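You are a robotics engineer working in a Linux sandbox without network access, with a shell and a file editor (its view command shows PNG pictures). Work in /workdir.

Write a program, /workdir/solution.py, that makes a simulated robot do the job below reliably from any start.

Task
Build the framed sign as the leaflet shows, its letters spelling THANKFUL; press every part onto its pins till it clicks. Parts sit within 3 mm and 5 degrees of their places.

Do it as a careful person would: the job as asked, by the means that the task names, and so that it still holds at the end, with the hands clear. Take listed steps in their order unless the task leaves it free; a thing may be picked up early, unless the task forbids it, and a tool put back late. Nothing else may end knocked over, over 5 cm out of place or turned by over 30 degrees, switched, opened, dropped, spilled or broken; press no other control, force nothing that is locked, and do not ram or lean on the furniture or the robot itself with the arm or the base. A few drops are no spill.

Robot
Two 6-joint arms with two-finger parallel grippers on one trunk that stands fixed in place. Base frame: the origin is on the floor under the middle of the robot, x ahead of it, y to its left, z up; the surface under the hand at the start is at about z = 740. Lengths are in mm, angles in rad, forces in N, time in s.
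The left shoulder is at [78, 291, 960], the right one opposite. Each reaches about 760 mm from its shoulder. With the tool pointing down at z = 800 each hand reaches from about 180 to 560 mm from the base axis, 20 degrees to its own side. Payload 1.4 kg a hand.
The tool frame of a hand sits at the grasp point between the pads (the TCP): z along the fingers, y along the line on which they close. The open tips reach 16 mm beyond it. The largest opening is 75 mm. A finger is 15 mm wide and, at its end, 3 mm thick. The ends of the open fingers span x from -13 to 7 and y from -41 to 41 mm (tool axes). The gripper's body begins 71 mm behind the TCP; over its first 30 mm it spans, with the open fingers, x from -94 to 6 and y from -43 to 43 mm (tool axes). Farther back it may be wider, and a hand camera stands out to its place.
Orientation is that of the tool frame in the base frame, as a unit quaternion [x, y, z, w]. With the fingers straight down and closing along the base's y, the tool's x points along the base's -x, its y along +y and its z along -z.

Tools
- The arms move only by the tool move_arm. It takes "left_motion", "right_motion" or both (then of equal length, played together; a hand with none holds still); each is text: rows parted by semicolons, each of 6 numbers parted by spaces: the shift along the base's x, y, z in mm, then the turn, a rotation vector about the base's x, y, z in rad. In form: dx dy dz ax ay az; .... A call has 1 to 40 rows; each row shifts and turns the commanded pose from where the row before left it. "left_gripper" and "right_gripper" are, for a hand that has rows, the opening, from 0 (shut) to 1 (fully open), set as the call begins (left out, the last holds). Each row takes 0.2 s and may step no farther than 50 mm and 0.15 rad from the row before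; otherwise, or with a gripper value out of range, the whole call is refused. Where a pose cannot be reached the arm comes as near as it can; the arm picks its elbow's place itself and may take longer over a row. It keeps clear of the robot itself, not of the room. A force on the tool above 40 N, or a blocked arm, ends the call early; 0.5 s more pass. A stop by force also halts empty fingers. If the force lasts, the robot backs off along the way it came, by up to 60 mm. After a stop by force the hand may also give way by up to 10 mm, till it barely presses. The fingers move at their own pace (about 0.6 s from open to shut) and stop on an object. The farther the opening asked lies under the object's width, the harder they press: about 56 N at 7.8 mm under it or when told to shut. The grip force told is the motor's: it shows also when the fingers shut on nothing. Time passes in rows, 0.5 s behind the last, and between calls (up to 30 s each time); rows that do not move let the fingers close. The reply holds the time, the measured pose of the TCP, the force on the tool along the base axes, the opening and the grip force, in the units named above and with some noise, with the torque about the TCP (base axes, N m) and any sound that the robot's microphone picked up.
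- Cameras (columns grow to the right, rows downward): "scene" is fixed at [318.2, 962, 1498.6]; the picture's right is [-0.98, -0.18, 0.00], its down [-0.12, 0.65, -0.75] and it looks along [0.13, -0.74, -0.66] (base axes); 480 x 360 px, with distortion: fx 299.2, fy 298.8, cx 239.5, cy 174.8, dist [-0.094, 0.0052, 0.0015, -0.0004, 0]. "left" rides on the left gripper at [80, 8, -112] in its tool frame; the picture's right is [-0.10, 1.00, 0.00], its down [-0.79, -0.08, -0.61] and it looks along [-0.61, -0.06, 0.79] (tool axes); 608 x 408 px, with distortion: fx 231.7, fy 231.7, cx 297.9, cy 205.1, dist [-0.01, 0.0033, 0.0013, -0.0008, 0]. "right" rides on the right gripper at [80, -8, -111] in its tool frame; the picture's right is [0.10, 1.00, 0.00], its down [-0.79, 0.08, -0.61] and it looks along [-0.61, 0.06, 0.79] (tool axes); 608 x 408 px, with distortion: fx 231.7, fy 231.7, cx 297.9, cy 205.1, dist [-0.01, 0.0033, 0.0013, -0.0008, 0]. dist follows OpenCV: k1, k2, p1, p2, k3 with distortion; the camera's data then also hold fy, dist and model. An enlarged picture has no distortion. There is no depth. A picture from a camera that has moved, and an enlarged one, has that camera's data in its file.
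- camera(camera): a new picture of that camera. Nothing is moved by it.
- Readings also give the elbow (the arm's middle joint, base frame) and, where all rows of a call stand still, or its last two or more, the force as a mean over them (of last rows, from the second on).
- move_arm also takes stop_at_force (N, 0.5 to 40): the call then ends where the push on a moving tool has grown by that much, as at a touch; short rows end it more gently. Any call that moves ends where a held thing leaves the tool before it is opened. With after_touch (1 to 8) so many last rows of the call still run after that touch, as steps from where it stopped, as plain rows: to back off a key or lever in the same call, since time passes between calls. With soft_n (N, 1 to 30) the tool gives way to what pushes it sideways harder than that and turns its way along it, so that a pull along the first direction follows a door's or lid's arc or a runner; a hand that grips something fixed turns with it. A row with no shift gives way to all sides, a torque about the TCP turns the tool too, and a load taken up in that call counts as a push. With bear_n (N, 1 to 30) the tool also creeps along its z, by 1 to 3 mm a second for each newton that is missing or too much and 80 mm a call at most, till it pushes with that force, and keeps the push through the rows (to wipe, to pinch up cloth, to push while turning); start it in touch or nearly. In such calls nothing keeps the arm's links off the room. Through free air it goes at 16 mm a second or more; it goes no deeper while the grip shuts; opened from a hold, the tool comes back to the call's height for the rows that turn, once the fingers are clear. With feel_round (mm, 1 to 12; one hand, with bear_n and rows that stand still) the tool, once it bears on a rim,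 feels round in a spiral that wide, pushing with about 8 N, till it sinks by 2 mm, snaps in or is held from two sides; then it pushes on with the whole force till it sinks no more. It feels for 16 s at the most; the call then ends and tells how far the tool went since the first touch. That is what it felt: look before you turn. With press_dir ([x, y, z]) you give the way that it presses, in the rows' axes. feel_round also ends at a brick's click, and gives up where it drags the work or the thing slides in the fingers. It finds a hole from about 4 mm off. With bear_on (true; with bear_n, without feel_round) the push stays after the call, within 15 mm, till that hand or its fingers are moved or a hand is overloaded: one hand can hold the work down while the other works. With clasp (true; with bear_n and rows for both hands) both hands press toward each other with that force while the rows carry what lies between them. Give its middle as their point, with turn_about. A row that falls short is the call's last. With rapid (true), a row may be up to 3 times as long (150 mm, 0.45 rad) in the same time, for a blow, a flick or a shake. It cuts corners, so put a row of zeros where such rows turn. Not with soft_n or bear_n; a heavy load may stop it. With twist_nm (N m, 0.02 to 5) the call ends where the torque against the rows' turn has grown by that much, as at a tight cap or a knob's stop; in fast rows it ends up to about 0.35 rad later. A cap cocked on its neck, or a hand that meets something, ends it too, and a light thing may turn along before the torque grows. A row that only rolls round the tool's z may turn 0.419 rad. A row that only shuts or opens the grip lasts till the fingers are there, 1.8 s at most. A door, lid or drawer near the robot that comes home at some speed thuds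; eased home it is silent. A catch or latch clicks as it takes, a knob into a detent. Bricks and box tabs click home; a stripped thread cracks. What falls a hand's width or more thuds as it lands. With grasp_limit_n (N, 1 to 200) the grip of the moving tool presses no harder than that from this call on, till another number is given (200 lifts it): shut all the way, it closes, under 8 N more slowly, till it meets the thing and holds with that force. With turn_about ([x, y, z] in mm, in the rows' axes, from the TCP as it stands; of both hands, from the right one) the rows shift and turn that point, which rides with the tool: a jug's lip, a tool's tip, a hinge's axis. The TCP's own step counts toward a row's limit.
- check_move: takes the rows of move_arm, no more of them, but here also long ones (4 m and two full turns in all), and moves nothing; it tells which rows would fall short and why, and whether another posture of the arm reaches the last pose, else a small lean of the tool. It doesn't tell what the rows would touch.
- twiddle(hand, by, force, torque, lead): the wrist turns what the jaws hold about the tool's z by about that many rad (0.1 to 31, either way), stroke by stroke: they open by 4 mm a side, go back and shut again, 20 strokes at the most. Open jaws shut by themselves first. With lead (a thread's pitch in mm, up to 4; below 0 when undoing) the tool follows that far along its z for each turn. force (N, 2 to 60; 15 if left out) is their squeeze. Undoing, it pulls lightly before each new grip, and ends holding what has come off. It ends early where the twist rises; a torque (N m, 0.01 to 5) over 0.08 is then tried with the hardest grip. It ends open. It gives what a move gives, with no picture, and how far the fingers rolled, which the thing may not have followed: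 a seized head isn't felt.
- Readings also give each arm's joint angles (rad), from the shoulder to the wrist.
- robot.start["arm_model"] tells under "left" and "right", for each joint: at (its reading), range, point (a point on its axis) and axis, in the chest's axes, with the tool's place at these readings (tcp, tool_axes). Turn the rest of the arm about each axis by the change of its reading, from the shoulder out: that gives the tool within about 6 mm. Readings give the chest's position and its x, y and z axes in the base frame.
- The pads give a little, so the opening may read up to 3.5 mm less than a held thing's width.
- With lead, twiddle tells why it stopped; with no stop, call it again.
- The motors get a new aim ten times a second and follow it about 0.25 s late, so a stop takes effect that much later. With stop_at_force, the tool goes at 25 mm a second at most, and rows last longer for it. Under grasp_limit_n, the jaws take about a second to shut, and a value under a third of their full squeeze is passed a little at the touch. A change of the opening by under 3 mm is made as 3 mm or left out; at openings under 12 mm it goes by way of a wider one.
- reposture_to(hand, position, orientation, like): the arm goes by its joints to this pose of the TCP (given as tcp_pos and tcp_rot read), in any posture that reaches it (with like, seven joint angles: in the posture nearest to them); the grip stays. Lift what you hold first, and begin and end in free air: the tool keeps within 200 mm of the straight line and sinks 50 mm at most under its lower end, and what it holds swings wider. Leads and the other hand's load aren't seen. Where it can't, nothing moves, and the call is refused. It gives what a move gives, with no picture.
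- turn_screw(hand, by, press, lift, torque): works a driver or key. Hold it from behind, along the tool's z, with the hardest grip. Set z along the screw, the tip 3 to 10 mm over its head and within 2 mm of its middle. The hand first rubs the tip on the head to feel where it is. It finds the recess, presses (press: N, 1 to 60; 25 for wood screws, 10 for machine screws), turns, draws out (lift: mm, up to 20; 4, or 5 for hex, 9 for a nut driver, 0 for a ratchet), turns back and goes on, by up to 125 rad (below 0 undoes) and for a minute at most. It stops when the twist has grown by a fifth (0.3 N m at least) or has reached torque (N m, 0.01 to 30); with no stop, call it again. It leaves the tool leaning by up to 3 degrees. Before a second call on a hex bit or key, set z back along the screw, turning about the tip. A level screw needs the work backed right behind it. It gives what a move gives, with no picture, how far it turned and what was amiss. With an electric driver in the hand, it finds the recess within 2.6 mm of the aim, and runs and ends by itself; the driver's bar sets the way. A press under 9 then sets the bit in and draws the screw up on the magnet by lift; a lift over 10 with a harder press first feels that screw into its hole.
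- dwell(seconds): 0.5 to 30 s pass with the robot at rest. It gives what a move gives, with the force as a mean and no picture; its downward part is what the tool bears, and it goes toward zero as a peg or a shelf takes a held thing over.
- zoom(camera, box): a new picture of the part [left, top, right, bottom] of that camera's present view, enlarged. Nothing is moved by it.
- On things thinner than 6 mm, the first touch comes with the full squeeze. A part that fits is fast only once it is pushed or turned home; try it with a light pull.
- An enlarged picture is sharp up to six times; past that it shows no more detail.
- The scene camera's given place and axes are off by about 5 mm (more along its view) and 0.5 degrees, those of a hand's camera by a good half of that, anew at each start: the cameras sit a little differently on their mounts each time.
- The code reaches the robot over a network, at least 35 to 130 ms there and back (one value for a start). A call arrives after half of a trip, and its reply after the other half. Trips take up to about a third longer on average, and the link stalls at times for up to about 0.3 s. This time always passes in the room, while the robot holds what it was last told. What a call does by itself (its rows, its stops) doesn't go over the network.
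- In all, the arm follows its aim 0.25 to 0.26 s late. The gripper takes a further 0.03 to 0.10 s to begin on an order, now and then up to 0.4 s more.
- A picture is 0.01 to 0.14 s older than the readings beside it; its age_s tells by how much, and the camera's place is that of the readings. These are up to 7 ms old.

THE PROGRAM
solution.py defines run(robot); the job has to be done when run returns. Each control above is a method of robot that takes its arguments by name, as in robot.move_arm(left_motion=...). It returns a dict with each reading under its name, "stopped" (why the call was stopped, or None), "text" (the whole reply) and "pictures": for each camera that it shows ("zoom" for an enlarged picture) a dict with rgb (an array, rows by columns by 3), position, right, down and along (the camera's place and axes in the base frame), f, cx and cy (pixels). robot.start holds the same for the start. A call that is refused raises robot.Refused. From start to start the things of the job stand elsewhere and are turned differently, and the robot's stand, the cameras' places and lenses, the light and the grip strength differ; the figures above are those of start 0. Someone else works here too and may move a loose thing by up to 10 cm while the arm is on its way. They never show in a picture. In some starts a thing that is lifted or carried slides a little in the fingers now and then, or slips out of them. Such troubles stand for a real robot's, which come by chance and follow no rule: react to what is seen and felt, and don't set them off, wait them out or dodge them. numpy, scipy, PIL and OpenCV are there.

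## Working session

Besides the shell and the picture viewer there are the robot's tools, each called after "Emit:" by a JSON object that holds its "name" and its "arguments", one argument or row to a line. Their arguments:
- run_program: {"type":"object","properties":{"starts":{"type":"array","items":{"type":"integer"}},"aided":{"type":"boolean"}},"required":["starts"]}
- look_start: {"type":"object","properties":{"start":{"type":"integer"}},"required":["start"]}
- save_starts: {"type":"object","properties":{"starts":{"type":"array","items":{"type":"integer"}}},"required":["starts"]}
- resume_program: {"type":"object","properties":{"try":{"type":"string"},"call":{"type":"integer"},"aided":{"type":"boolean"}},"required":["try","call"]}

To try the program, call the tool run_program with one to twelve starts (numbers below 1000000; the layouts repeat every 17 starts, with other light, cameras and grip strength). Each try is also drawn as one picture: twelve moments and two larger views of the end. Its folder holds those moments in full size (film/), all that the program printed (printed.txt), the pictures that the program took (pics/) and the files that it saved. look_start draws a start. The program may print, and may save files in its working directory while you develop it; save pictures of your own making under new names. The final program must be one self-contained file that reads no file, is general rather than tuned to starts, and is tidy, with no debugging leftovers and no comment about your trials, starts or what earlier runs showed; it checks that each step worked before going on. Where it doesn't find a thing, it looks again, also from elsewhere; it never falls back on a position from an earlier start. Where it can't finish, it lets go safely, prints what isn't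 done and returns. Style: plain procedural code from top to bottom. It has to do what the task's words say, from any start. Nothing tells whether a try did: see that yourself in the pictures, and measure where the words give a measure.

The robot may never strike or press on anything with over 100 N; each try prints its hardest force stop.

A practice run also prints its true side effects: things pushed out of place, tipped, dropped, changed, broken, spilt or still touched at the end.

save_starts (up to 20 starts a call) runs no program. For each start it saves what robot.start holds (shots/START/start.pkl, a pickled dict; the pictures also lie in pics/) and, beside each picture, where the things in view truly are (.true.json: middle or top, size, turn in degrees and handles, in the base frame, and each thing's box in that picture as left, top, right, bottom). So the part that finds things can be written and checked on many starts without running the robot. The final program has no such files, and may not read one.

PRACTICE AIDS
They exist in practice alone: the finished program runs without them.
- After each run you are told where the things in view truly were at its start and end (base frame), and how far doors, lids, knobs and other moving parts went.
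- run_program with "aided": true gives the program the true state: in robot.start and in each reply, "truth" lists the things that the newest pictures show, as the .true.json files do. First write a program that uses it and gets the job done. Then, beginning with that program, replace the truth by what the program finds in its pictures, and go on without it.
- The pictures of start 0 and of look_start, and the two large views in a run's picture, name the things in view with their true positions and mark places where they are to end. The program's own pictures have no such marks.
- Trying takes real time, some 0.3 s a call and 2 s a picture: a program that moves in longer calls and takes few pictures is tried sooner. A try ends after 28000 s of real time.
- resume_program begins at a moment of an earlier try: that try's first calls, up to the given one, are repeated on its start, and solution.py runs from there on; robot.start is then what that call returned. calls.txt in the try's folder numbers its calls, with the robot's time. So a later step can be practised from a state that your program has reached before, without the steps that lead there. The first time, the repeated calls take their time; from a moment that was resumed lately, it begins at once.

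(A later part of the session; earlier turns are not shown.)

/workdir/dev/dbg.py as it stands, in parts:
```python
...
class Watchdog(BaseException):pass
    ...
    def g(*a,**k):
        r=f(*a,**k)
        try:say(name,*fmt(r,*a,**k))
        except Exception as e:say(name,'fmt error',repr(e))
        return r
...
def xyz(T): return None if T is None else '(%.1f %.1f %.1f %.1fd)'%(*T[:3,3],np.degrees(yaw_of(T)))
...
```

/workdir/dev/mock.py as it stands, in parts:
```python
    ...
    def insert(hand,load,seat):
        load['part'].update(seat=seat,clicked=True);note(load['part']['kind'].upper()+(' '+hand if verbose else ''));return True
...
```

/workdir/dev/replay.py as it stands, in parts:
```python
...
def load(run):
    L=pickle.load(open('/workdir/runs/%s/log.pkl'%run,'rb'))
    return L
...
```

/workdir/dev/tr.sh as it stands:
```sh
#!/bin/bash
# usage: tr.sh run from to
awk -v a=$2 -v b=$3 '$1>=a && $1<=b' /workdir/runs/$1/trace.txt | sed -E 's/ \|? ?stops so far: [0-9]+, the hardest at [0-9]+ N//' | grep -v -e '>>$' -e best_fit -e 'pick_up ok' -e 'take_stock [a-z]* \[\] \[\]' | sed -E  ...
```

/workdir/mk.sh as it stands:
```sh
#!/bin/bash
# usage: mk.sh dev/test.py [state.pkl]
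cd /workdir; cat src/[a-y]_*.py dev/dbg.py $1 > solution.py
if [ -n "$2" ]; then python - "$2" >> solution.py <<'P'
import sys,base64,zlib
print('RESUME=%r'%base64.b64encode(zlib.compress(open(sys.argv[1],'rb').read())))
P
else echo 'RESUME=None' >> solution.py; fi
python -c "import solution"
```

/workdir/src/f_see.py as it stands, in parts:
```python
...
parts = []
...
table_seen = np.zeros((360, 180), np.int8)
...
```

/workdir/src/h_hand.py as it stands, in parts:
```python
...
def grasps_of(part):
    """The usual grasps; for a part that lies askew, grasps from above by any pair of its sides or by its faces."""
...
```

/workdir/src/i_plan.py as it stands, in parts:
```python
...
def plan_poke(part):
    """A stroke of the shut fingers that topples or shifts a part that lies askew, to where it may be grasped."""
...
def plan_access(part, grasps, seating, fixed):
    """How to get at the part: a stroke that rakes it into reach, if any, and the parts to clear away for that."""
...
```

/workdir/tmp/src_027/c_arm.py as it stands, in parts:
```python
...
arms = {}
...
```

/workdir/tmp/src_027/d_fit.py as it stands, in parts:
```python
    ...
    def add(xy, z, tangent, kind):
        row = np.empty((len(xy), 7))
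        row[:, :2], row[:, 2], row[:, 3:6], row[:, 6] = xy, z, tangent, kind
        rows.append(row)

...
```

```bash
cd /workdir; cat > tmp/a.py <<'E'
import sys,glob,os,time;sys.path.insert(0,'dev')
from replay import *
np.set_printoptions(precision=2,suppress=True,linewidth=200)
for d in sorted(glob.glob('runs/027_*')):
    seen=set()
    for c in sorted(glob.glob(d+'/ck*.pkl')):
        s=pickle.load(open(c,'rb'))
        a=[p['kind'] for p in s['parts'] if p.get('askew') and p['T'] is not None]
        if a and a[0] not in seen:
            seen.add(a[0])
            S.parts[:]=s['parts'];S.arms.update(s['arms']);S.table_seen[:]=s['table_seen']
            p=[p for p in S.parts if p['askew'] and p['T'] is not None][0]
            t=time.time();g=S.grasps_of(p);t1=time.time()
            p['failures']=0
            pl=S.plan_access(p,g,dict.fromkeys(S.HANDS,np.inf),[]);t2=time.time()
            pk=S.plan_poke(p)
            print(c[5:],a[0],S.xyz(p['T']),'up %.2f'%p['T'][2,2],len(g['G']),'%.1fs'%(t1-t),'cost %.1f'%pl['cost'],'%.1fs'%(t2-t1),'poke %.1f'%pk['cost'],pk.get('way'),'%.1fs'%(time.time()-t2))
E
python tmp/a.py; (python dev/mock.py 0 10 3 11 19 8 20 21| cut -c1-330)
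```

```text
027_start18/ck0740.pkl U (352.6 111.2 798.5 -88.0d) up 0.09 700 0.2s cost 6.0 0.3s poke -2.2 [-17.76  21.62   0.  ] 0.3s
027_start19/ck0826.pkl L (787.4 149.0 766.9 176.1d) up 0.19 700 0.2s cost inf 0.2s poke inf None 0.2s
027_start23/ck0127.pkl N (370.9 -274.1 750.6 8.8d) up -1.00 300 0.1s cost 14.2 0.1s poke -1.7 [-15.79  18.24   0.  ] 0.4s
027_start23/ck0287.pkl bottom plank (395.9 87.1 763.5 -79.4d) up 1.00 892 0.4s cost 5.6 0.4s poke -1.7 [-21.35  14.8    0.  ] 1.4s
027_start23/ck0372.pkl word plank (363.7 -58.2 761.3 -90.5d) up 1.00 900 0.4s cost 5.6 0.3s poke -2.0 [-24.7  -13.96   0.  ] 1.4s
027_start27/ck0955.pkl heart (368.9 -189.3 772.9 -75.1d) up 0.90 100 0.0s cost 8.0 0.1s poke -1.2 [-14.22  26.92   0.  ] 0.3s
027_start28/ck0392.pkl long rail (315.8 173.3 750.6 178.2d) up 0.05 900 0.6s cost 6.2 0.3s poke -1.8 [ 4.04 30.55  0.  ] 0.9s
027_start29/ck0800.pkl F (351.7 -146.7 771.9 -109.4d) up 0.96 200 0.1s cost 5.6 0.1s poke -2.0 [-21.4  -18.15   0.  ] 0.3s
027_start30/ck0590.pkl H (360.0 -140.2 768.4 -97.2d) up 0.96 300 0.1s cost 6.0 0.1s poke -0.9 [-27.44 -15.13   0.  ] 0.5s
023_start0/ck0122.pkl True 40s carries 6 rakes 6 fail []
     c:A, c:K, c:F, slide (333.0 -35.0 740.0 -90.0d), TOP PLANK, r:bottom plank 113 t0.6, BOTTOM PLANK, r:word plank 112 t0.6, WORD PLANK, LONG RAIL, LONG RAIL, SHORT RAIL, c:short rail, SHORT RAIL, A, H, N, c:T, T, r:U 90 t0.8, U, F, K, r:L 90 t1.1, c:L, L, RIGHT SPRIG, r:left sprig 90 t1.1, r:left sprig 90 t0.8, LEFT SPRIG, HE
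012_start10/state.pkl True 37s carries 8 rakes 7 fail [('bottom plank', 1)]
     c:short rail, c:left sprig, slide (333.0 -35.0 740.0 -90.0d), r:top plank 38 t0.3, TOP PLANK, r:bottom plank 150 t1.1, r:bottom plank 83 t0.6, BOTTOM PLANK, r:word plank 150 t0.6, WORD PLANK, LONG RAIL, LONG RAIL, SHORT RAIL, SHORT RAIL, H, N, c:T, T, c:A, A, r:U 90 t0.9, r:U 53 t0.6, U, c:F, F, c:K, K, r:L 90 t0.9, c:L, L,
019_start3/state.pkl True 44s carries 9 rakes 7 fail []
     c:long rail, slide (333.0 -35.0 740.0 -90.0d), c:long rail, r:top plank 53 t0.3, TOP PLANK, r:bottom plank 150 t1.0, BOTTOM PLANK, c:F, r:short rail 38 t0.3, c:short rail, c:N, c:T, r:word plank 150 t0.9, r:word plank 68 t0.6, WORD PLANK, LONG RAIL, LONG RAIL, SHORT RAIL, r:short rail 98 t0.6, SHORT RAIL, N, T, H, c:A, A, U
019_start11/state.pkl True 62s carries 8 rakes 6 fail []
     c:long rail, c:short rail, c:N, c:left sprig, c:heart, slide (333.0 -35.0 740.0 -90.0d), r:top plank 53 t0.3, TOP PLANK, r:bottom plank 143 t1.0, BOTTOM PLANK, r:word plank 150 t0.8, WORD PLANK, LONG RAIL, LONG RAIL, SHORT RAIL, r:short rail 68 t0.8, SHORT RAIL, N, H, T, r:A 83 t0.6, c:A, A, U, F, L, r:K 90 t1.0, c:K, K, LE
027_start19/ck0102.pkl True 58s carries 5 rakes 4 fail []
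     c:short rail, c:T, c:U, slide (342.8 -17.3 740.0 -80.7d), slide (333.0 -35.0 740.0 -90.0d), TOP PLANK, r:bottom plank 128 t0.8, BOTTOM PLANK, c:A, r:word plank 143 t0.6, WORD PLANK, LONG RAIL, LONG RAIL, SHORT RAIL, r:short rail 53 t0.3, SHORT RAIL, A, T, H, r:N 53 t0.6, N, U, F, L, K, LEFT SPRIG, RIGHT SPRIG, c:heart, HEAR
023_start8/ck0106.pkl True 59s carries 8 rakes 6 fail []
     c:T, c:N, c:K, c:F, slide (333.0 -35.0 740.0 -90.0d), TOP PLANK, r:bottom plank 150 t1.0, BOTTOM PLANK, r:word plank 150 t0.8, WORD PLANK, LONG RAIL, LONG RAIL, SHORT RAIL, c:H, r:short rail 68 t0.3, SHORT RAIL, N, T, H, c:A, A, r:U 38 t0.0, U, K, F, r:L 52 t0.6, L, RIGHT SPRIG, c:left sprig, LEFT SPRIG, r:heart 83 t0.9, c:
027_start20/ck0119.pkl True 47s carries 10 rakes 7 fail []
     c:long rail, slide (333.0 -35.0 740.0 -90.0d), c:long rail, r:top plank 53 t0.3, TOP PLANK, r:bottom plank 150 t1.0, BOTTOM PLANK, c:F, r:short rail 38 t0.3, c:short rail, c:N, c:T, r:word plank 150 t0.9, c:word plank, WORD PLANK, LONG RAIL, LONG RAIL, SHORT RAIL, r:short rail 98 t0.6, SHORT RAIL, N, T, H, c:A, A, U, F, L, 
027_start21/ck0099.pkl True 45s carries 6 rakes 2 fail []
     c:N, c:K, c:left sprig, slide (333.0 -35.0 740.0 -90.0d), BOTTOM PLANK, TOP PLANK, r:word plank 150 t0.6, WORD PLANK, LONG RAIL, LONG RAIL, SHORT RAIL, c:short rail, SHORT RAIL, N, A, H, T, c:U, U, L, K, c:F, F, LEFT SPRIG, RIGHT SPRIG, r:heart 53 t0.6, HEART
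```

```bash
cd /workdir; (cat dev/full.py; echo "LIMITS[:]=[1600,3600];DROPS.update(rate=.09,most=4)") > tmp/t.py; ./mk.sh tmp/t.py
```

```text
(no output)
```

Emit:
{"name": "run_program", "arguments": {
  "starts": [35,36,39,41,42,43,45,46,48,50]
}}

```text
start 35: the program ran to its end; ended at 805 s after 428 calls; force stops 0; side effects: none; picture: runs/028_start35/film.png
truly, at the start (base frame, mm): sign board middle [511.0, 42.0, 751.0], turned -89.0 degrees; two-pin plank middle [546.0, 417.0, 749.0], turned -88.0 degrees; four-pin plank middle [749.0, 490.0, 749.0], turned 77.0 degrees; word plank middle [686.0, 112.0, 753.0], turned -96.0 degrees; long frame rail middle [410.0, 497.0, 753.0], turned -90.0 degrees; long frame rail middle [224.0, 307.0, 753.0], turned 110.0 degrees; short frame rail middle [558.0, -275.0, 753.0], turned 0.0 degrees; short frame rail middle [711.0, -332.0, 753.0], turned 95.0 degrees; t-shaped letter middle [659.0, -400.0, 745.0], turned -89.0 degrees; h-shaped letter middle [680.0, -175.0, 745.0], turned 174.0 degrees; a-shaped letter middle [371.0, -411.0, 745.0], turned 49.0 degrees; n-shaped letter middle [266.0, -142.0, 745.0], turned 64.0 degrees; k-shaped letter middle [418.0, -231.0, 745.0], turned -67.0 degrees; f-shaped letter middle [705.0, -506.0, 745.0], turned 156.0 degrees; u-shaped letter middle [290.0, 102.0, 745.0], turned -73.0 degrees; l-shaped letter middle [321.0, -240.0, 745.0], turned 74.0 degrees
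truly, at the end (base frame, mm): sign board middle [336.0, -36.0, 751.0], turned -91.0 degrees; two-pin plank middle [484.0, 123.0, 758.0], turned -34.0 degrees; four-pin plank middle [749.0, 490.0, 749.0], turned 77.0 degrees; word plank middle [686.0, 112.0, 753.0], turned -96.0 degrees; long frame rail middle [410.0, 497.0, 753.0], turned -90.0 degrees; long frame rail middle [300.0, 342.0, 753.0], turned -101.0 degrees; short frame rail middle [374.0, -350.0, 753.0], turned -126.0 degrees; short frame rail middle [711.0, -332.0, 753.0], turned 95.0 degrees; t-shaped letter middle [659.0, -400.0, 745.0], turned -89.0 degrees; h-shaped letter middle [680.0, -175.0, 745.0], turned 174.0 degrees; a-shaped letter middle [371.0, -411.0, 745.0], turned 49.0 degrees; n-shaped letter middle [291.0, -338.0, 745.0], turned -28.0 degrees; k-shaped letter middle [278.0, -462.0, 745.0], turned 49.0 degrees; f-shaped letter middle [705.0, -506.0, 745.0], turned 156.0 degrees; u-shaped letter middle [437.0, 299.0, 745.0], turned -94.0 degrees; l-shaped letter middle [321.0, -239.0, 745.0], turned 77.0 degrees
428 t805 t
    picture, rough = search_round(hand, part, centre)
                     ~~~~~~~~~~~~^^^^^^^^^^^^^^^^^^^^
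  File "solution.py", line 1183, in search_round
    guesses = [*guesses, *lying_guesses(picture, kind, centre, yaw_of(part['last']))]
                          ~~~~~~~~~~~~~^^^^^^^^^^^^^^^^^^^^^^^^^^^^^^^^^^^^^^^^^^^^^
  File "solution.py", line 1154, in lying_guesses
    votes = sum(weight * across[way, rim + row:rim + row + 2 * span + 1, rim + column:rim + column + 2 * span + 1]
                for weight, (way, row, column) in zip(weights.tolist(), cells(np.c_[place(T, S[:, :3]), S[:, 3:6] @ R.T])))
ValueError: operands could not be broadcast together with shapes (95,95) (0,95) 

real 1110 s cpu 327 mem 224
c:longR nopick:shortR nopick:shortR c:shortR DROP:N c:N! c:U DROP:K c:K! askew90 c:K slide DROP:top TOP PLANK! askew31 r:top!

start 36: the program ran to its end; ended at 1234 s after 847 calls; force stops 0; side effects: none; picture: runs/028_start36/film.png
truly, at the start (base frame, mm): sign board middle [428.0, 130.0, 751.0], turned -3.0 degrees; two-pin plank middle [561.0, 451.0, 749.0], turned -88.0 degrees; four-pin plank middle [672.0, 467.0, 749.0], turned -91.0 degrees; word plank middle [676.0, 115.0, 753.0], turned -90.0 degrees; long frame rail middle [285.0, 540.0, 753.0], turned 65.0 degrees; long frame rail middle [422.0, 535.0, 753.0], turned -99.0 degrees; short frame rail middle [481.0, -119.0, 753.0], turned 35.0 degrees; short frame rail middle [605.0, -221.0, 753.0], turned -5.0 degrees; t-shaped letter middle [304.0, -221.0, 745.0], turned -15.0 degrees; h-shaped letter middle [295.0, -295.0, 745.0], turned 163.0 degrees; a-shaped letter middle [613.0, -41.0, 745.0], turned -175.0 degrees; n-shaped letter middle [679.0, -299.0, 745.0], turned 19.0 degrees; k-shaped letter middle [556.0, -542.0, 745.0], turned 157.0 degrees; f-shaped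 letter middle [482.0, -458.0, 745.0], turned 121.0 degrees; u-shaped letter middle [307.0, -104.0, 745.0], turned 114.0 degrees; l-shaped letter middle [467.0, -355.0, 745.0], turned -150.0 degrees
truly, at the end (base frame, mm): sign board middle [341.0, -33.0, 751.0], turned -89.0 degrees; two-pin plank middle [397.0, -32.0, 759.0], turned -89.0 degrees; four-pin plank middle [286.0, -33.0, 759.0], turned -89.0 degrees; word plank middle [341.0, -33.0, 763.0], turned -89.0 degrees; long frame rail middle [247.0, -34.0, 764.0], turned -89.0 degrees; long frame rail middle [435.0, -31.0, 764.0], turned 91.0 degrees; short frame rail middle [344.0, -202.0, 764.0], turned 91.0 degrees; short frame rail middle [339.0, 136.0, 764.0], turned -89.0 degrees; t-shaped letter middle [340.0, 100.0, 774.0], turned -89.0 degrees; h-shaped letter middle [340.0, 62.0, 774.0], turned 91.0 degrees; a-shaped letter middle [341.0, 24.0, 774.0], turned -90.0 degrees; n-shaped letter middle [341.0, -14.0, 774.0], turned 91.0 degrees; k-shaped letter middle [342.0, -51.0, 774.0], turned -89.0 degrees; f-shaped letter middle [342.0, -90.0, 774.0], turned -89.0 degrees; u-shaped letter middle [343.0, -128.0, 774.0], turned -89.0 degrees; l-shaped letter middle [343.0, -166.0, 774.0], turned -89.0 degrees
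The sign is built, and all its parts have clicked home.
real 1314 s cpu 158 mem 212
c:shortR c:T c:U slide slide TOP PLANK r:bottom BOTTOM PLANK c:A r:word! r:word WORD PLANK LONG RAIL LONG RAIL SHORT RAIL r:shortR SHORT RAIL A T DROP:H H! askew25 c:H! askew180 c:H H r:N N U F L K LEFT SPRIG RIGHT SPRIG c:heart HEART

start 39: the program ran to its end; ended at 539 s after 283 calls; force stops 0; side effects: none; picture: runs/028_start39/film.png
truly, at the start (base frame, mm): sign board middle [500.0, 0.0, 751.0], turned -90.0 degrees; two-pin plank middle [536.0, 424.0, 749.0], turned -92.0 degrees; four-pin plank middle [640.0, 442.0, 749.0], turned -87.0 degrees; word plank middle [691.0, -59.0, 753.0], turned -96.0 degrees; long frame rail middle [460.0, 364.0, 753.0], turned 91.0 degrees; long frame rail middle [310.0, 404.0, 753.0], turned -90.0 degrees; short frame rail middle [683.0, -263.0, 753.0], turned -99.0 degrees; short frame rail middle [392.0, -620.0, 753.0], turned 117.0 degrees; t-shaped letter middle [718.0, -399.0, 745.0], turned -28.0 degrees; h-shaped letter middle [536.0, -465.0, 745.0], turned -119.0 degrees; a-shaped letter middle [390.0, -387.0, 745.0], turned 79.0 degrees; n-shaped letter middle [459.0, -371.0, 745.0], turned -166.0 degrees; k-shaped letter middle [407.0, -263.0, 745.0], turned -12.0 degrees; f-shaped letter middle [322.0, -117.0, 745.0], turned 106.0 degrees; u-shaped letter middle [312.0, -395.0, 745.0], turned 147.0 degrees; l-shaped letter middle [590.0, -346.0, 745.0], turned -145.0 degrees
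truly, at the end (base frame, mm): sign board middle [337.0, -36.0, 751.0], turned -90.0 degrees; two-pin plank middle [578.0, 268.0, 747.0], turned -80.0 degrees; four-pin plank middle [640.0, 442.0, 749.0], turned -87.0 degrees; word plank middle [691.0, -59.0, 753.0], turned -96.0 degrees; long frame rail middle [460.0, 364.0, 753.0], turned 91.0 degrees; long frame rail middle [310.0, 404.0, 753.0], turned -90.0 degrees; short frame rail middle [683.0, -263.0, 753.0], turned -99.0 degrees; short frame rail middle [392.0, -620.0, 753.0], turned 117.0 degrees; t-shaped letter middle [718.0, -399.0, 745.0], turned -28.0 degrees; h-shaped letter middle [536.0, -465.0, 745.0], turned -119.0 degrees; a-shaped letter middle [390.0, -387.0, 745.0], turned 79.0 degrees; n-shaped letter middle [459.0, -371.0, 745.0], turned -166.0 degrees; k-shaped letter middle [407.0, -263.0, 745.0], turned -12.0 degrees; f-shaped letter middle [304.0, -265.0, 745.0], turned 132.0 degrees; u-shaped letter middle [312.0, -395.0, 745.0], turned 147.0 degrees; l-shaped letter middle [590.0, -346.0, 745.0], turned -145.0 degrees
283 t539 
    picture, rough = search_round(hand, part, centre)
                     ~~~~~~~~~~~~^^^^^^^^^^^^^^^^^^^^
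  File "solution.py", line 1183, in search_round
    guesses = [*guesses, *lying_guesses(picture, kind, centre, yaw_of(part['last']))]
                          ~~~~~~~~~~~~~^^^^^^^^^^^^^^^^^^^^^^^^^^^^^^^^^^^^^^^^^^^^^
  File "solution.py", line 1154, in lying_guesses
    votes = sum(weight * across[way, rim + row:rim + row + 2 * span + 1, rim + column:rim + column + 2 * span + 1]
                for weight, (way, row, column) in zip(weights.tolist(), cells(np.c_[place(T, S[:, :3]), S[:, 3:6] @ R.T])))
ValueError: operands could not be broadcast together with shapes (95,95) (95,89) 

real 894 s cpu 293 mem 204
c:F c:leftS! c:leftS slide DROP:top TOP PLANK!

start 41: the program ran to its end; ended at 1546 s after 1128 calls; force stops 0; side effects: none; picture: runs/028_start41/film.png
truly, at the start (base frame, mm): sign board middle [388.0, -47.0, 751.0], turned -10.0 degrees; two-pin plank middle [565.0, 358.0, 749.0], turned -92.0 degrees; four-pin plank middle [666.0, 322.0, 749.0], turned -90.0 degrees; word plank middle [654.0, -16.0, 753.0], turned -100.0 degrees; long frame rail middle [325.0, 382.0, 753.0], turned 122.0 degrees; long frame rail middle [488.0, 390.0, 753.0], turned -91.0 degrees; short frame rail middle [321.0, -331.0, 753.0], turned 6.0 degrees; short frame rail middle [746.0, -319.0, 753.0], turned 172.0 degrees; t-shaped letter middle [426.0, -489.0, 745.0], turned -110.0 degrees; h-shaped letter middle [522.0, -481.0, 745.0], turned -119.0 degrees; a-shaped letter middle [246.0, -413.0, 745.0], turned 73.0 degrees; n-shaped letter middle [533.0, -319.0, 745.0], turned -173.0 degrees; k-shaped letter middle [431.0, -679.0, 745.0], turned -7.0 degrees; f-shaped letter middle [651.0, -348.0, 745.0], turned 80.0 degrees; u-shaped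 letter middle [399.0, -364.0, 745.0], turned -50.0 degrees; l-shaped letter middle [575.0, -246.0, 745.0], turned -40.0 degrees
truly, at the end (base frame, mm): sign board middle [332.0, -37.0, 751.0], turned -91.0 degrees; two-pin plank middle [387.0, -38.0, 759.0], turned -91.0 degrees; four-pin plank middle [277.0, -37.0, 759.0], turned -91.0 degrees; word plank middle [332.0, -37.0, 763.0], turned -91.0 degrees; long frame rail middle [238.0, -36.0, 764.0], turned 89.0 degrees; long frame rail middle [426.0, -39.0, 764.0], turned 89.0 degrees; short frame rail middle [330.0, -206.0, 764.0], turned 89.0 degrees; short frame rail middle [334.0, 132.0, 764.0], turned 89.0 degrees; t-shaped letter middle [334.0, 96.0, 774.0], turned -91.0 degrees; h-shaped letter middle [333.0, 58.0, 774.0], turned -91.0 degrees; a-shaped letter middle [333.0, 20.0, 774.0], turned -90.0 degrees; n-shaped letter middle [332.0, -18.0, 774.0], turned -91.0 degrees; k-shaped letter middle [332.0, -56.0, 774.0], turned -91.0 degrees; f-shaped letter middle [331.0, -94.0, 774.0], turned -91.0 degrees; u-shaped letter middle [331.0, -132.0, 774.0], turned -91.0 degrees; l-shaped letter middle [330.0, -170.0, 774.0], turned -91.0 degrees
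The sign is built, and all its parts have clicked home.
real 1556 s cpu 203 mem 236
DROP:shortR c:shortR! c:leftS slide TOP PLANK r:bottom tips:bottom BOTTOM PLANK r:word WORD PLANK DROP:longR LONG RAIL! askew32 c:longR LONG RAIL tips:longR LONG RAIL! c:longR askew91 c:longR LONG RAIL SHORT RAIL c:L c:F r:shortR c:shortR DROP:shortR SHORT RAIL! askew13 c:shortR SHORT RAIL N A H DROP:T T! askew18 c:T T U L F c:K K RIGHT SPRIG LEFT SPRIG c:heart HEART

start 42: the program ran to its end; ended at 1405 s after 957 calls; force stops 0; side effects: none; picture: runs/028_start42/film.png
truly, at the start (base frame, mm): sign board middle [504.0, 19.0, 751.0], turned -92.0 degrees; two-pin plank middle [546.0, 392.0, 749.0], turned -91.0 degrees; four-pin plank middle [743.0, 353.0, 749.0], turned 72.0 degrees; word plank middle [670.0, 0.0, 753.0], turned -90.0 degrees; long frame rail middle [341.0, 505.0, 753.0], turned 117.0 degrees; long frame rail middle [474.0, 425.0, 753.0], turned -84.0 degrees; short frame rail middle [389.0, -354.0, 753.0], turned -91.0 degrees; short frame rail middle [616.0, -338.0, 753.0], turned 0.0 degrees; t-shaped letter middle [348.0, -33.0, 745.0], turned -106.0 degrees; h-shaped letter middle [559.0, -294.0, 745.0], turned 174.0 degrees; a-shaped letter middle [395.0, -435.0, 745.0], turned -28.0 degrees; n-shaped letter middle [430.0, -239.0, 745.0], turned 113.0 degrees; k-shaped letter middle [300.0, -159.0, 745.0], turned 49.0 degrees; f-shaped letter middle [227.0, -235.0, 745.0], turned -92.0 degrees; u-shaped letter middle [244.0, -313.0, 745.0], turned 22.0 degrees; l-shaped letter middle [587.0, -525.0, 745.0], turned -91.0 degrees
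truly, at the end (base frame, mm): sign board middle [344.0, -29.0, 751.0], turned -87.0 degrees; two-pin plank middle [399.0, -26.0, 759.0], turned -87.0 degrees; four-pin plank middle [288.0, -32.0, 759.0], turned -87.0 degrees; word plank middle [344.0, -29.0, 763.0], turned -87.0 degrees; long frame rail middle [438.0, -24.0, 764.0], turned -87.0 degrees; long frame rail middle [250.0, -34.0, 764.0], turned 93.0 degrees; short frame rail middle [353.0, -198.0, 764.0], turned -87.0 degrees; short frame rail middle [335.0, 140.0, 764.0], turned 93.0 degrees; t-shaped letter middle [337.0, 104.0, 774.0], turned -87.0 degrees; h-shaped letter middle [339.0, 66.0, 774.0], turned -87.0 degrees; a-shaped letter middle [341.0, 28.0, 774.0], turned -87.0 degrees; n-shaped letter middle [343.0, -10.0, 774.0], turned 93.0 degrees; k-shaped letter middle [327.0, -275.0, 745.0], turned 118.0 degrees; f-shaped letter middle [270.0, -414.0, 745.0], turned -165.0 degrees; u-shaped letter middle [303.0, -253.0, 745.0], turned 60.0 degrees; l-shaped letter middle [587.0, -525.0, 745.0], turned -91.0 degrees
957 t1405 :8]
                                        ~~~~~~~~~~~~^^^^^^^^^^^^^^^^^^^^^^^^^^^^^^^^^^^^^^^^^^^^^^^^
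  File "solution.py", line 1183, in search_round
    guesses = [*guesses, *lying_guesses(picture, kind, centre, yaw_of(part['last']))]
                          ~~~~~~~~~~~~~^^^^^^^^^^^^^^^^^^^^^^^^^^^^^^^^^^^^^^^^^^^^^
  File "solution.py", line 1154, in lying_guesses
    votes = sum(weight * across[way, rim + row:rim + row + 2 * span + 1, rim + column:rim + column + 2 * span + 1]
                for weight, (way, row, column) in zip(weights.tolist(), cells(np.c_[place(T, S[:, :3]), S[:, 3:6] @ R.T])))
ValueError: operands could not be broadcast together with shapes (151,151) (150,151) 

real 1506 s cpu 294 mem 232
c:T c:N c:K c:F slide TOP PLANK r:bottom BOTTOM PLANK! BOTTOM PLANK! BOTTOM PLANK r:word WORD PLANK c:longR LONG RAIL! LONG RAIL! nopick:longR LONG RAIL LONG RAIL nopick:shortR SHORT RAIL c:H r:shortR SHORT RAIL N T H c:A A r:U DROP:U U!

start 43: the program ran to its end; ended at 1129 s after 835 calls; force stops 0; side effects: none; picture: runs/028_start43/film.png
truly, at the start (base frame, mm): sign board middle [415.0, -37.0, 751.0], turned -164.0 degrees; two-pin plank middle [508.0, 331.0, 749.0], turned -91.0 degrees; four-pin plank middle [624.0, 291.0, 749.0], turned 89.0 degrees; word plank middle [702.0, -77.0, 753.0], turned -89.0 degrees; long frame rail middle [312.0, 462.0, 753.0], turned 94.0 degrees; long frame rail middle [397.0, 433.0, 753.0], turned -87.0 degrees; short frame rail middle [473.0, -378.0, 753.0], turned 0.0 degrees; short frame rail middle [596.0, -330.0, 753.0], turned 2.0 degrees; t-shaped letter middle [313.0, -448.0, 745.0], turned 70.0 degrees; h-shaped letter middle [527.0, -375.0, 745.0], turned 143.0 degrees; a-shaped letter middle [677.0, -354.0, 745.0], turned -62.0 degrees; n-shaped letter middle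 [386.0, -356.0, 745.0], turned -111.0 degrees; k-shaped letter middle [534.0, -249.0, 745.0], turned 103.0 degrees; f-shaped letter middle [705.0, -279.0, 745.0], turned 13.0 degrees; u-shaped letter middle [410.0, -289.0, 745.0], turned -101.0 degrees; l-shaped letter middle [245.0, -611.0, 745.0], turned -137.0 degrees
truly, at the end (base frame, mm): sign board middle [333.0, -34.0, 751.0], turned -90.0 degrees; two-pin plank middle [389.0, -34.0, 759.0], turned -90.0 degrees; four-pin plank middle [278.0, -34.0, 759.0], turned -90.0 degrees; word plank middle [333.0, -34.0, 763.0], turned -90.0 degrees; long frame rail middle [427.0, -35.0, 764.0], turned -90.0 degrees; long frame rail middle [239.0, -33.0, 764.0], turned 90.0 degrees; short frame rail middle [332.0, -203.0, 764.0], turned 90.0 degrees; short frame rail middle [334.0, 135.0, 764.0], turned 90.0 degrees; t-shaped letter middle [334.0, 99.0, 774.0], turned -90.0 degrees; h-shaped letter middle [334.0, 61.0, 774.0], turned 89.0 degrees; a-shaped letter middle [334.0, 23.0, 774.0], turned -90.0 degrees; n-shaped letter middle [333.0, -15.0, 774.0], turned -91.0 degrees; k-shaped letter middle [333.0, -53.0, 774.0], turned -90.0 degrees; f-shaped letter middle [333.0, -91.0, 774.0], turned -90.0 degrees; u-shaped letter middle [333.0, -129.0, 774.0], turned -90.0 degrees; l-shaped letter middle [332.0, -167.0, 774.0], turned -91.0 degrees
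The sign is built, and all its parts have clicked home.
real 1127 s cpu 126 mem 210
slide nopick:top c:top TOP PLANK! TOP PLANK r:bottom BOTTOM PLANK r:word WORD PLANK LONG RAIL LONG RAIL SHORT RAIL c:H c:K r:shortR SHORT RAIL N H T r:A A U K L DROP:F c:F! c:F F RIGHT SPRIG DROP:leftS c:leftS! LEFT SPRIG DROP:heart HEART! askew0 c:heart HEART

start 45: the program ran to its end; ended at 1271 s after 925 calls; force stops 0; side effects: none; picture: runs/028_start45/film.png
truly, at the start (base frame, mm): sign board middle [519.0, 109.0, 751.0], turned -90.0 degrees; two-pin plank middle [565.0, 510.0, 749.0], turned -93.0 degrees; four-pin plank middle [718.0, 490.0, 749.0], turned -103.0 degrees; word plank middle [700.0, 61.0, 753.0], turned -84.0 degrees; long frame rail middle [256.0, 366.0, 753.0], turned 108.0 degrees; long frame rail middle [473.0, 563.0, 753.0], turned -93.0 degrees; short frame rail middle [435.0, -109.0, 753.0], turned -93.0 degrees; short frame rail middle [641.0, -414.0, 753.0], turned 5.0 degrees; t-shaped letter middle [291.0, -249.0, 745.0], turned -86.0 degrees; h-shaped letter middle [426.0, -520.0, 745.0], turned -141.0 degrees; a-shaped letter middle [682.0, -156.0, 745.0], turned 66.0 degrees; n-shaped letter middle [321.0, 62.0, 745.0], turned 116.0 degrees; k-shaped letter middle [777.0, -233.0, 745.0], turned 112.0 degrees; f-shaped letter middle [608.0, -150.0, 745.0], turned -166.0 degrees; u-shaped letter middle [370.0, -314.0, 745.0], turned -52.0 degrees; l-shaped letter middle [542.0, -303.0, 745.0], turned 15.0 degrees
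truly, at the end (base frame, mm): sign board middle [334.0, -34.0, 751.0], turned -90.0 degrees; two-pin plank middle [389.0, -34.0, 759.0], turned -90.0 degrees; four-pin plank middle [279.0, -34.0, 759.0], turned -90.0 degrees; word plank middle [334.0, -34.0, 763.0], turned -90.0 degrees; long frame rail middle [240.0, -35.0, 764.0], turned 90.0 degrees; long frame rail middle [428.0, -34.0, 764.0], turned 90.0 degrees; short frame rail middle [335.0, -203.0, 764.0], turned -89.0 degrees; short frame rail middle [333.0, 135.0, 764.0], turned 90.0 degrees; t-shaped letter middle [333.0, 99.0, 774.0], turned -90.0 degrees; h-shaped letter middle [333.0, 61.0, 774.0], turned -90.0 degrees; a-shaped letter middle [334.0, 23.0, 774.0], turned -89.0 degrees; n-shaped letter middle [334.0, -15.0, 774.0], turned 90.0 degrees; k-shaped letter middle [334.0, -53.0, 774.0], turned -89.0 degrees; f-shaped letter middle [335.0, -91.0, 774.0], turned -90.0 degrees; u-shaped letter middle [335.0, -129.0, 774.0], turned -90.0 degrees; l-shaped letter middle [335.0, -167.0, 774.0], turned -90.0 degrees
The sign is built, and all its parts have clicked home.
real 1306 s cpu 138 mem 215
c:longR c:shortR c:N c:leftS DROP:heart c:heart! c:heart slide r:top TOP PLANK r:bottom BOTTOM PLANK r:word tips:word WORD PLANK LONG RAIL LONG RAIL SHORT RAIL r:shortR SHORT RAIL N H T r:A c:A A U L F r:K c:K K LEFT SPRIG c:rightS DROP:rightS RIGHT SPRIG! RIGHT SPRIG HEART

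start 46: the program ran to its end; ended at 1739 s after 1148 calls; force stops 0; side effects: none; picture: runs/028_start46/film.png
truly, at the start (base frame, mm): sign board middle [508.0, 95.0, 751.0], turned -89.0 degrees; two-pin plank middle [269.0, 464.0, 749.0], turned 105.0 degrees; four-pin plank middle [725.0, 459.0, 749.0], turned -85.0 degrees; word plank middle [666.0, 98.0, 753.0], turned -89.0 degrees; long frame rail middle [392.0, 456.0, 753.0], turned -87.0 degrees; long frame rail middle [462.0, 492.0, 753.0], turned -85.0 degrees; short frame rail middle [687.0, -328.0, 753.0], turned -4.0 degrees; short frame rail middle [546.0, -284.0, 753.0], turned -1.0 degrees; t-shaped letter middle [374.0, -144.0, 745.0], turned 26.0 degrees; h-shaped letter middle [386.0, -300.0, 745.0], turned -131.0 degrees; a-shaped letter middle [619.0, -251.0, 745.0], turned -106.0 degrees; n-shaped letter middle [291.0, -118.0, 745.0], turned 134.0 degrees; k-shaped letter middle [290.0, -510.0, 745.0], turned -136.0 degrees; f-shaped letter middle [447.0, -163.0, 745.0], turned 142.0 degrees; u-shaped letter middle [348.0, -18.0, 745.0], turned 126.0 degrees; l-shaped letter middle [639.0, -552.0, 745.0], turned 147.0 degrees
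truly, at the end (base frame, mm): sign board middle [338.0, -30.0, 751.0], turned -89.0 degrees; two-pin plank middle [393.0, -28.0, 759.0], turned -89.0 degrees; four-pin plank middle [283.0, -31.0, 759.0], turned -89.0 degrees; word plank middle [338.0, -30.0, 763.0], turned -89.0 degrees; long frame rail middle [244.0, -32.0, 764.0], turned 91.0 degrees; long frame rail middle [432.0, -27.0, 764.0], turned 92.0 degrees; short frame rail middle [334.0, 139.0, 764.0], turned -88.0 degrees; short frame rail middle [342.0, -199.0, 764.0], turned -89.0 degrees; t-shaped letter middle [335.0, 103.0, 774.0], turned -89.0 degrees; h-shaped letter middle [335.0, 65.0, 774.0], turned -89.0 degrees; a-shaped letter middle [337.0, 27.0, 774.0], turned -88.0 degrees; n-shaped letter middle [337.0, -11.0, 774.0], turned -88.0 degrees; k-shaped letter middle [338.0, -49.0, 774.0], turned -89.0 degrees; f-shaped letter middle [339.0, -87.0, 774.0], turned -89.0 degrees; u-shaped letter middle [340.0, -125.0, 774.0], turned -88.0 degrees; l-shaped letter middle [341.0, -163.0, 774.0], turned -89.0 degrees
The sign is built, and all its parts have clicked home.
real 1823 s cpu 279 mem 238
c:T c:N c:U! c:U DROP:F c:F! askew29 c:F c:leftS slide TOP PLANK r:bottom BOTTOM PLANK r:word WORD PLANK LONG RAIL nopick:longR LONG RAIL SHORT RAIL c:A r:shortR SHORT RAIL A DROP:N N! askew20 c:N N H DROP:T T! askew1 c:T T tips:U U! c:U tips:U U! r:U! askew180 c:U U F K r:L DROP:L L! askew154 c:L askew90 c:L L RIGHT SPRIG LEFT SPRIG HEART

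start 48: the program ran to its end; ended at 1472 s after 985 calls; force stops 0; side effects: none; picture: runs/028_start48/film.png
truly, at the start (base frame, mm): sign board middle [432.0, -5.0, 751.0], turned 8.0 degrees; two-pin plank middle [542.0, 403.0, 749.0], turned -88.0 degrees; four-pin plank middle [638.0, 369.0, 749.0], turned -96.0 degrees; word plank middle [688.0, 6.0, 753.0], turned -91.0 degrees; long frame rail middle [246.0, 506.0, 753.0], turned -107.0 degrees; long frame rail middle [458.0, 342.0, 753.0], turned -95.0 degrees; short frame rail middle [542.0, -290.0, 753.0], turned -11.0 degrees; short frame rail middle [610.0, -348.0, 753.0], turned -1.0 degrees; t-shaped letter middle [729.0, -390.0, 745.0], turned 119.0 degrees; h-shaped letter middle [424.0, -176.0, 745.0], turned 119.0 degrees; a-shaped letter middle [439.0, -416.0, 745.0], turned 176.0 degrees; n-shaped letter middle [418.0, -271.0, 745.0], turned 53.0 degrees; k-shaped letter middle [438.0, -547.0, 745.0], turned -166.0 degrees; f-shaped letter middle [636.0, -514.0, 745.0], turned -99.0 degrees; u-shaped letter middle [348.0, -191.0, 745.0], turned 167.0 degrees; l-shaped letter middle [770.0, -302.0, 745.0], turned 4.0 degrees
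truly, at the end (base frame, mm): sign board middle [333.0, -36.0, 751.0], turned 89.0 degrees; two-pin plank middle [277.0, -36.0, 759.0], turned 90.0 degrees; four-pin plank middle [388.0, -37.0, 759.0], turned 90.0 degrees; word plank middle [333.0, -36.0, 763.0], turned 89.0 degrees; long frame rail middle [427.0, -37.0, 764.0], turned 90.0 degrees; long frame rail middle [239.0, -36.0, 764.0], turned 89.0 degrees; short frame rail middle [331.0, -205.0, 764.0], turned 89.0 degrees; short frame rail middle [334.0, 133.0, 764.0], turned 90.0 degrees; t-shaped letter middle [331.0, -169.0, 774.0], turned 89.0 degrees; h-shaped letter middle [332.0, -131.0, 774.0], turned -90.0 degrees; a-shaped letter middle [332.0, -93.0, 774.0], turned 89.0 degrees; n-shaped letter middle [332.0, -55.0, 774.0], turned 89.0 degrees; k-shaped letter middle [333.0, -18.0, 774.0], turned 90.0 degrees; f-shaped letter middle [333.0, 21.0, 774.0], turned 89.0 degrees; u-shaped letter middle [333.0, 59.0, 774.0], turned 90.0 degrees; l-shaped letter middle [334.0, 97.0, 774.0], turned 89.0 degrees
The sign is built, and all its parts have clicked home.
real 1452 s cpu 188 mem 229
c:longR DROP:H c:H! c:H c:U slide TOP PLANK r:bottom BOTTOM PLANK r:word DROP:word WORD PLANK! askew1 c:word WORD PLANK LONG RAIL LONG RAIL SHORT RAIL r:shortR SHORT RAIL N H c:A A r:T r:T DROP:T T! askew26 c:T T U c:K K r:F F r:L r:L L RIGHT SPRIG c:leftS LEFT SPRIG DROP:heart HEART! askew22 r:heart! askew1 c:heart HEART

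start 50: the program ran to its end; ended at 1492 s after 1062 calls; force stops 0; side effects: none; picture: runs/028_start50/film.png
truly, at the start (base frame, mm): sign board middle [505.0, 8.0, 751.0], turned -92.0 degrees; two-pin plank middle [552.0, 365.0, 749.0], turned -87.0 degrees; four-pin plank middle [637.0, 415.0, 749.0], turned -89.0 degrees; word plank middle [676.0, 9.0, 753.0], turned -92.0 degrees; long frame rail middle [262.0, 210.0, 753.0], turned -112.0 degrees; long frame rail middle [311.0, 533.0, 753.0], turned 175.0 degrees; short frame rail middle [564.0, -307.0, 753.0], turned -1.0 degrees; short frame rail middle [611.0, -325.0, 753.0], turned 0.0 degrees; t-shaped letter middle [284.0, 4.0, 745.0], turned -89.0 degrees; h-shaped letter middle [662.0, -488.0, 745.0], turned -69.0 degrees; a-shaped letter middle [335.0, -104.0, 745.0], turned 25.0 degrees; n-shaped letter middle [689.0, -290.0, 745.0], turned -128.0 degrees; k-shaped letter middle [262.0, -409.0, 745.0], turned 123.0 degrees; f-shaped letter middle [776.0, -324.0, 745.0], turned -42.0 degrees; u-shaped letter middle [441.0, -278.0, 745.0], turned -176.0 degrees; l-shaped letter middle [502.0, -352.0, 745.0], turned 97.0 degrees
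truly, at the end (base frame, mm): sign board middle [338.0, -28.0, 751.0], turned -90.0 degrees; two-pin plank middle [393.0, -28.0, 759.0], turned -90.0 degrees; four-pin plank middle [283.0, -28.0, 759.0], turned -90.0 degrees; word plank middle [338.0, -28.0, 763.0], turned -90.0 degrees; long frame rail middle [432.0, -28.0, 764.0], turned -90.0 degrees; long frame rail middle [244.0, -28.0, 764.0], turned 90.0 degrees; short frame rail middle [338.0, -197.0, 764.0], turned 90.0 degrees; short frame rail middle [338.0, 141.0, 764.0], turned 90.0 degrees; t-shaped letter middle [338.0, 105.0, 774.0], turned -90.0 degrees; h-shaped letter middle [338.0, 67.0, 774.0], turned 90.0 degrees; a-shaped letter middle [338.0, 29.0, 774.0], turned -90.0 degrees; n-shaped letter middle [338.0, -9.0, 774.0], turned -90.0 degrees; k-shaped letter middle [338.0, -47.0, 774.0], turned -90.0 degrees; f-shaped letter middle [338.0, -85.0, 774.0], turned -90.0 degrees; u-shaped letter middle [338.0, -123.0, 774.0], turned -90.0 degrees; l-shaped letter middle [338.0, -161.0, 774.0], turned -90.0 degrees
The sign is built, and all its parts have clicked home.
real 1490 s cpu 205 mem 238
c:longR c:T c:A slide TOP PLANK r:bottom BOTTOM PLANK r:word WORD PLANK LONG RAIL LONG RAIL SHORT RAIL r:shortR! r:shortR DROP:shortR SHORT RAIL! tips:shortR SHORT RAIL! r:shortR! askew180 c:shortR askew92 c:shortR SHORT RAIL A DROP:T T! askew1 c:T T r:N N r:H H U L K r:F c:F F DROP:rightS RIGHT SPRIG! askew180 c:rightS RIGHT SPRIG c:leftS LEFT SPRIG c:heart HEART
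```

```bash
cd /workdir; cat dev/slips.py; python dev/slips.py 028; grep -n -E "insert (BOTTOM|LONG).*!|nopick" runs/028_start42/trace.txt
```

```text
import sys,glob,re;sys.path.insert(0,'dev')
from replay import *
for r in sorted(glob.glob('runs/%s_*'%sys.argv[1])):
    try:T=open(r+'/trace.txt').read().split('\n')
    except:continue
    for i,l in enumerate(T):
        if 'held thing' in l and any('== PICK' in x for x in T[:i]):
            n=int(l.split()[0]);pick=[x for x in T[:i] if '== PICK' in x][-1].split();g=[x for x in T[:i] if ' grab ' in x][-1].split()
            L=load(r[5:]);h=pick[4];p0=np.array(L[int(g[0])][2][h+'_tcp_pos']);p=np.array(L[n][2][h+'_tcp_pos'])
            nxt=[x for x in T[i:] if ' hunt ' in x][:1]
            print(r[5:],n,' '.join(pick[5:7])[:10],l.split('>>')[1].split('(')[0][11:],'calls',n-int(g[0]),(p-p0).round(),p.round(),' '.join(nxt[0].split()[3:12])[:60] if nxt else '')
028_start35 139 short rail  row 4  calls 1 [-2.  0. 23.] [ 560. -276.  794.] short rail (557.3 -274.8 740.0 90.3d) False up 0.00
028_start36 560 H (300.8  row 12  calls 2 [  8. -92.  22.] [ 317. -237.  810.] H (266.0 -242.9 752.1 -90.0d) True up 3.14 [('0.99',
028_start39 140 left sprig  row 9  calls 2 [35. 42. 54.] [328.  87. 816.] left sprig (322.8 83.8 740.0 151.7d) False up 0.00
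028_start42 261 bottom pla  row 4  calls 2 [-14. -37.  51.] [576. 299. 815.] bottom plank (595.2 360.8 740.0 70.4d) False up 0.00
028_start42 283 bottom pla  row 8  calls 2 [-62. -94.  54.] [526. 232. 820.] bottom plank (575.2 286.3 740.0 46.8d) False up 0.00
028_start42 460 long rail  row 7  calls 2 [ 18. -92.  54.] [489. 367. 826.] long rail (487.9 373.0 740.0 77.0d) False up 0.00
028_start42 479 long rail  row 4  calls 1 [-1. -1. 27.] [349. 491. 799.] long rail (342.6 505.4 740.0 117.2d) False up 0.00
028_start46 150 U (345.4  row 5  calls 2 [  9. -84.  54.] [ 344. -103.  815.] U (324.5 -71.7 740.0 -53.9d) False up 0.00 [('0.98',
028_start46 412 long rail  row 4  calls 1 [-0. -0. 26.] [470. 436. 798.] long rail (461.5 488.7 740.0 95.5d) False up 0.00
125:263 t339 insert BOTTOM PLANK!
135:285 t379 insert BOTTOM PLANK!
218:448 t606 insert LONG RAIL!
226:462 t619 insert LONG RAIL!
235:481 t646 pick_up nopick:long rail
283:564 t762 pick_up nopick:short rail
```

```bash
cd /workdir; dev/tr.sh 028_start42 245 290; echo ...; dev/tr.sh 028_start42 425 500 | grep -v -e push -e line_up; echo ...; dev/tr.sh 028_start42 555 566
```

```text
249 measure bottom plank (593.4 368.5 740.2 71.5d) s0.99 m0.92 n235 mk 12 [-2.17 -0.37 0.23 | 0.10 -0.28 0.11]
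249 rake r:bottom plank (593.4 368.5 740.2 71.5d)
249 == PICK left bottom plank (593.4 368.5 740.0 71.5d) (-33.8 0.0 20.2 180.0d) tilt 0.40 
253 measure bottom plank (596.8 367.9 739.9 71.2d) s1.00 m0.96 n630 mk 52 [3.40 -0.56 -0.13 | 0.06 0.21 -0.26]
256 measure bottom plank (597.0 367.7 739.6 71.2d) s1.00 m0.94 n661 mk 64 [0.14 -0.20 -0.22 | -0.00 0.02 -0.01]
259 grab bottom plank gap 53.4 of 54.4 [1.06 1.10 0.68 | 0.37 -0.29 -0.05]
261 >> stopped in row 4 (left hand): the held thing left the tool; the commanded pose is now the measured one
263 insert BOTTOM PLANK!
267 hunt bottom plank (595.2 360.8 740.0 70.4d) False up 0.00 [('1.00', '1.00', '0.0'), ('1.00', '1.00', '0.0'), ('1.00', '1.00', '0.0'), ('0.07', '0.25', '0.2')]
269 == PICK left bottom plank (595.2 360.8 740.0 70.4d) (-33.8 0.0 20.2 180.0d) tilt 0.40 
273 measure bottom plank (595.3 359.7 740.9 70.3d) s1.00 m0.98 n642 mk 52 [0.13 -1.03 0.93 | 0.04 0.13 -0.07]
276 measure bottom plank (595.0 359.8 739.8 70.3d) s1.00 m0.93 n649 mk 60 [-0.35 0.01 -1.16 | -0.01 0.06 -0.02]
281 grab bottom plank gap 53.2 of 54.4 [2.27 -0.27 2.52 | 0.17 0.01 -0.18]
283 >> stopped in row 8 (left hand): the held thing left the tool; the commanded pose is now the measured one
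285 insert BOTTOM PLANK!
289 hunt bottom plank (575.2 286.3 740.0 46.8d) False up 0.00 [('1.00', '1.00', '0.0'), ('0.05', '0.12', '0.1'), ('0.10', '0.00', '0.2'), ('0.02', '0.00', '0.2')]
...
429 m_load (36.2 -0.5 22.3 179.9d) s0.99 m1.00 n228 mk 32 [0.03 -0.00 -0.13 | -0.01 0.22 0.00] gap 21.2
429 m_board (338.7 -28.1 741.6 -87.7d) s0.95 m0.90 n830 mk 331 [-0.57 -0.38 0.06 | -0.01 -0.00 -0.06] rel [-0.39 -0.97 25.76 | 0.05 0.18 -0.20]
443 m_load (36.3 -0.2 21.6 179.7d) s0.99 m1.00 n241 mk 32 [0.11 0.25 -0.69 | -0.08 0.77 -0.21] gap 21.2
448 put_down c:long rail (339.6 509.9 740.0 116.4d) (341.1 509.1 740.0 116.4d)
448 insert LONG RAIL!
448 == PICK left long rail (476.0 425.0 740.0 95.7d) (27.6 0.0 30.1 180.0d) tilt 0.20 
452 measure long rail (473.8 425.9 740.8 95.6d) s0.94 m1.00 n357 mk 16 [-2.16 0.99 0.84 | -0.27 -0.03 -0.01]
455 measure long rail (473.7 426.3 740.6 95.7d) s0.90 m0.88 n440 mk 16 [-0.14 0.39 -0.26 | -0.03 0.00 0.10]
458 grab long rail gap 21.2 of 21.8 [-1.21 0.62 0.28 | -0.21 -0.08 -0.11]
460 >> stopped in row 7 (left hand): the held thing left the tool; the commanded pose is now the measured one
462 insert LONG RAIL!
466 hunt long rail (487.9 373.0 740.0 77.0d) False up 0.00 [('0.95', '0.88', '0.0'), ('0.49', '0.25', '0.3'), ('0.73', '0.47', '0.7'), ('0.95', '0.72', '0.0')]
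468 == PICK left long rail (341.1 509.1 740.0 116.4d) (-27.6 -0.0 30.1 -0.0d) tilt 0.20 
472 measure long rail (340.3 508.2 740.9 116.5d) s1.00 m1.00 n345 mk 16 [-0.83 -0.96 0.93 | -0.00 -0.01 0.11]
475 measure long rail (339.9 508.3 741.0 116.6d) s1.00 m1.00 n435 mk 16 [-0.40 0.16 0.02 | -0.01 -0.01 0.08]
478 grab long rail gap 21.2 of 21.8 [0.16 0.91 0.55 | -0.57 0.17 0.04]
479 >> stopped in row 4 (left hand): the held thing left the tool; the commanded pose is now the measured one
481 pick_up nopick:long rail
485 hunt long rail (342.6 505.4 740.0 117.2d) False up 0.00 [('0.95', '0.84', '0.0'), ('0.95', '0.84', '0.0'), ('0.96', '0.84', '0.0'), ('0.72', '0.38', '0.7')]
487 == PICK left long rail (487.9 373.0 740.0 77.0d) (27.6 0.0 30.1 180.0d) tilt 0.20 
491 measure long rail (487.0 374.3 740.6 77.1d) s0.96 m1.00 n350 mk 16 [-0.94 1.30 0.65 | -0.15 0.04 0.12]
494 measure long rail (486.7 375.0 740.8 77.3d) s0.96 m0.94 n428 mk 16 [-0.30 0.64 0.17 | 0.02 -0.00 0.13]
499 grab long rail gap 21.2 of 21.8 [1.00 0.48 -0.53 | 0.04 -0.24 0.11]
...
555 push 8 [-0.41 0.41 1.07 | 0.25 -0.30 0.01] [ 0.2 -0.6 6.5]
556 push 12 [-0.95 0.49 -0.68 | 0.41 -0.46 0.09] [ 2.6 -1.4 13.8]
557 push 16 [-0.74 -0.05 -1.94 | 0.33 -0.38 0.17]
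558 >> heard: snap
558 push 20 [-1.08 -0.34 -3.07 | 0.33 -0.54 0.17] [ 2.2 -1.6 21.8]
559 push 0 [-0.26 0.74 0.34 | 0.57 -0.62 0.01] [-3.7 2.7 1.5]
561 insert LONG RAIL
561 == PICK right short rail (383.0 -352.4 740.0 -1.3d) (-2.4 0.0 36.5 180.0d) tilt 0.20 
564 take_stock right ['short rail'] [[374, -398, 4242, 0]]
564 grab short rail False gap 35.6 of 21.8 
564 pick_up nopick:short rail
```

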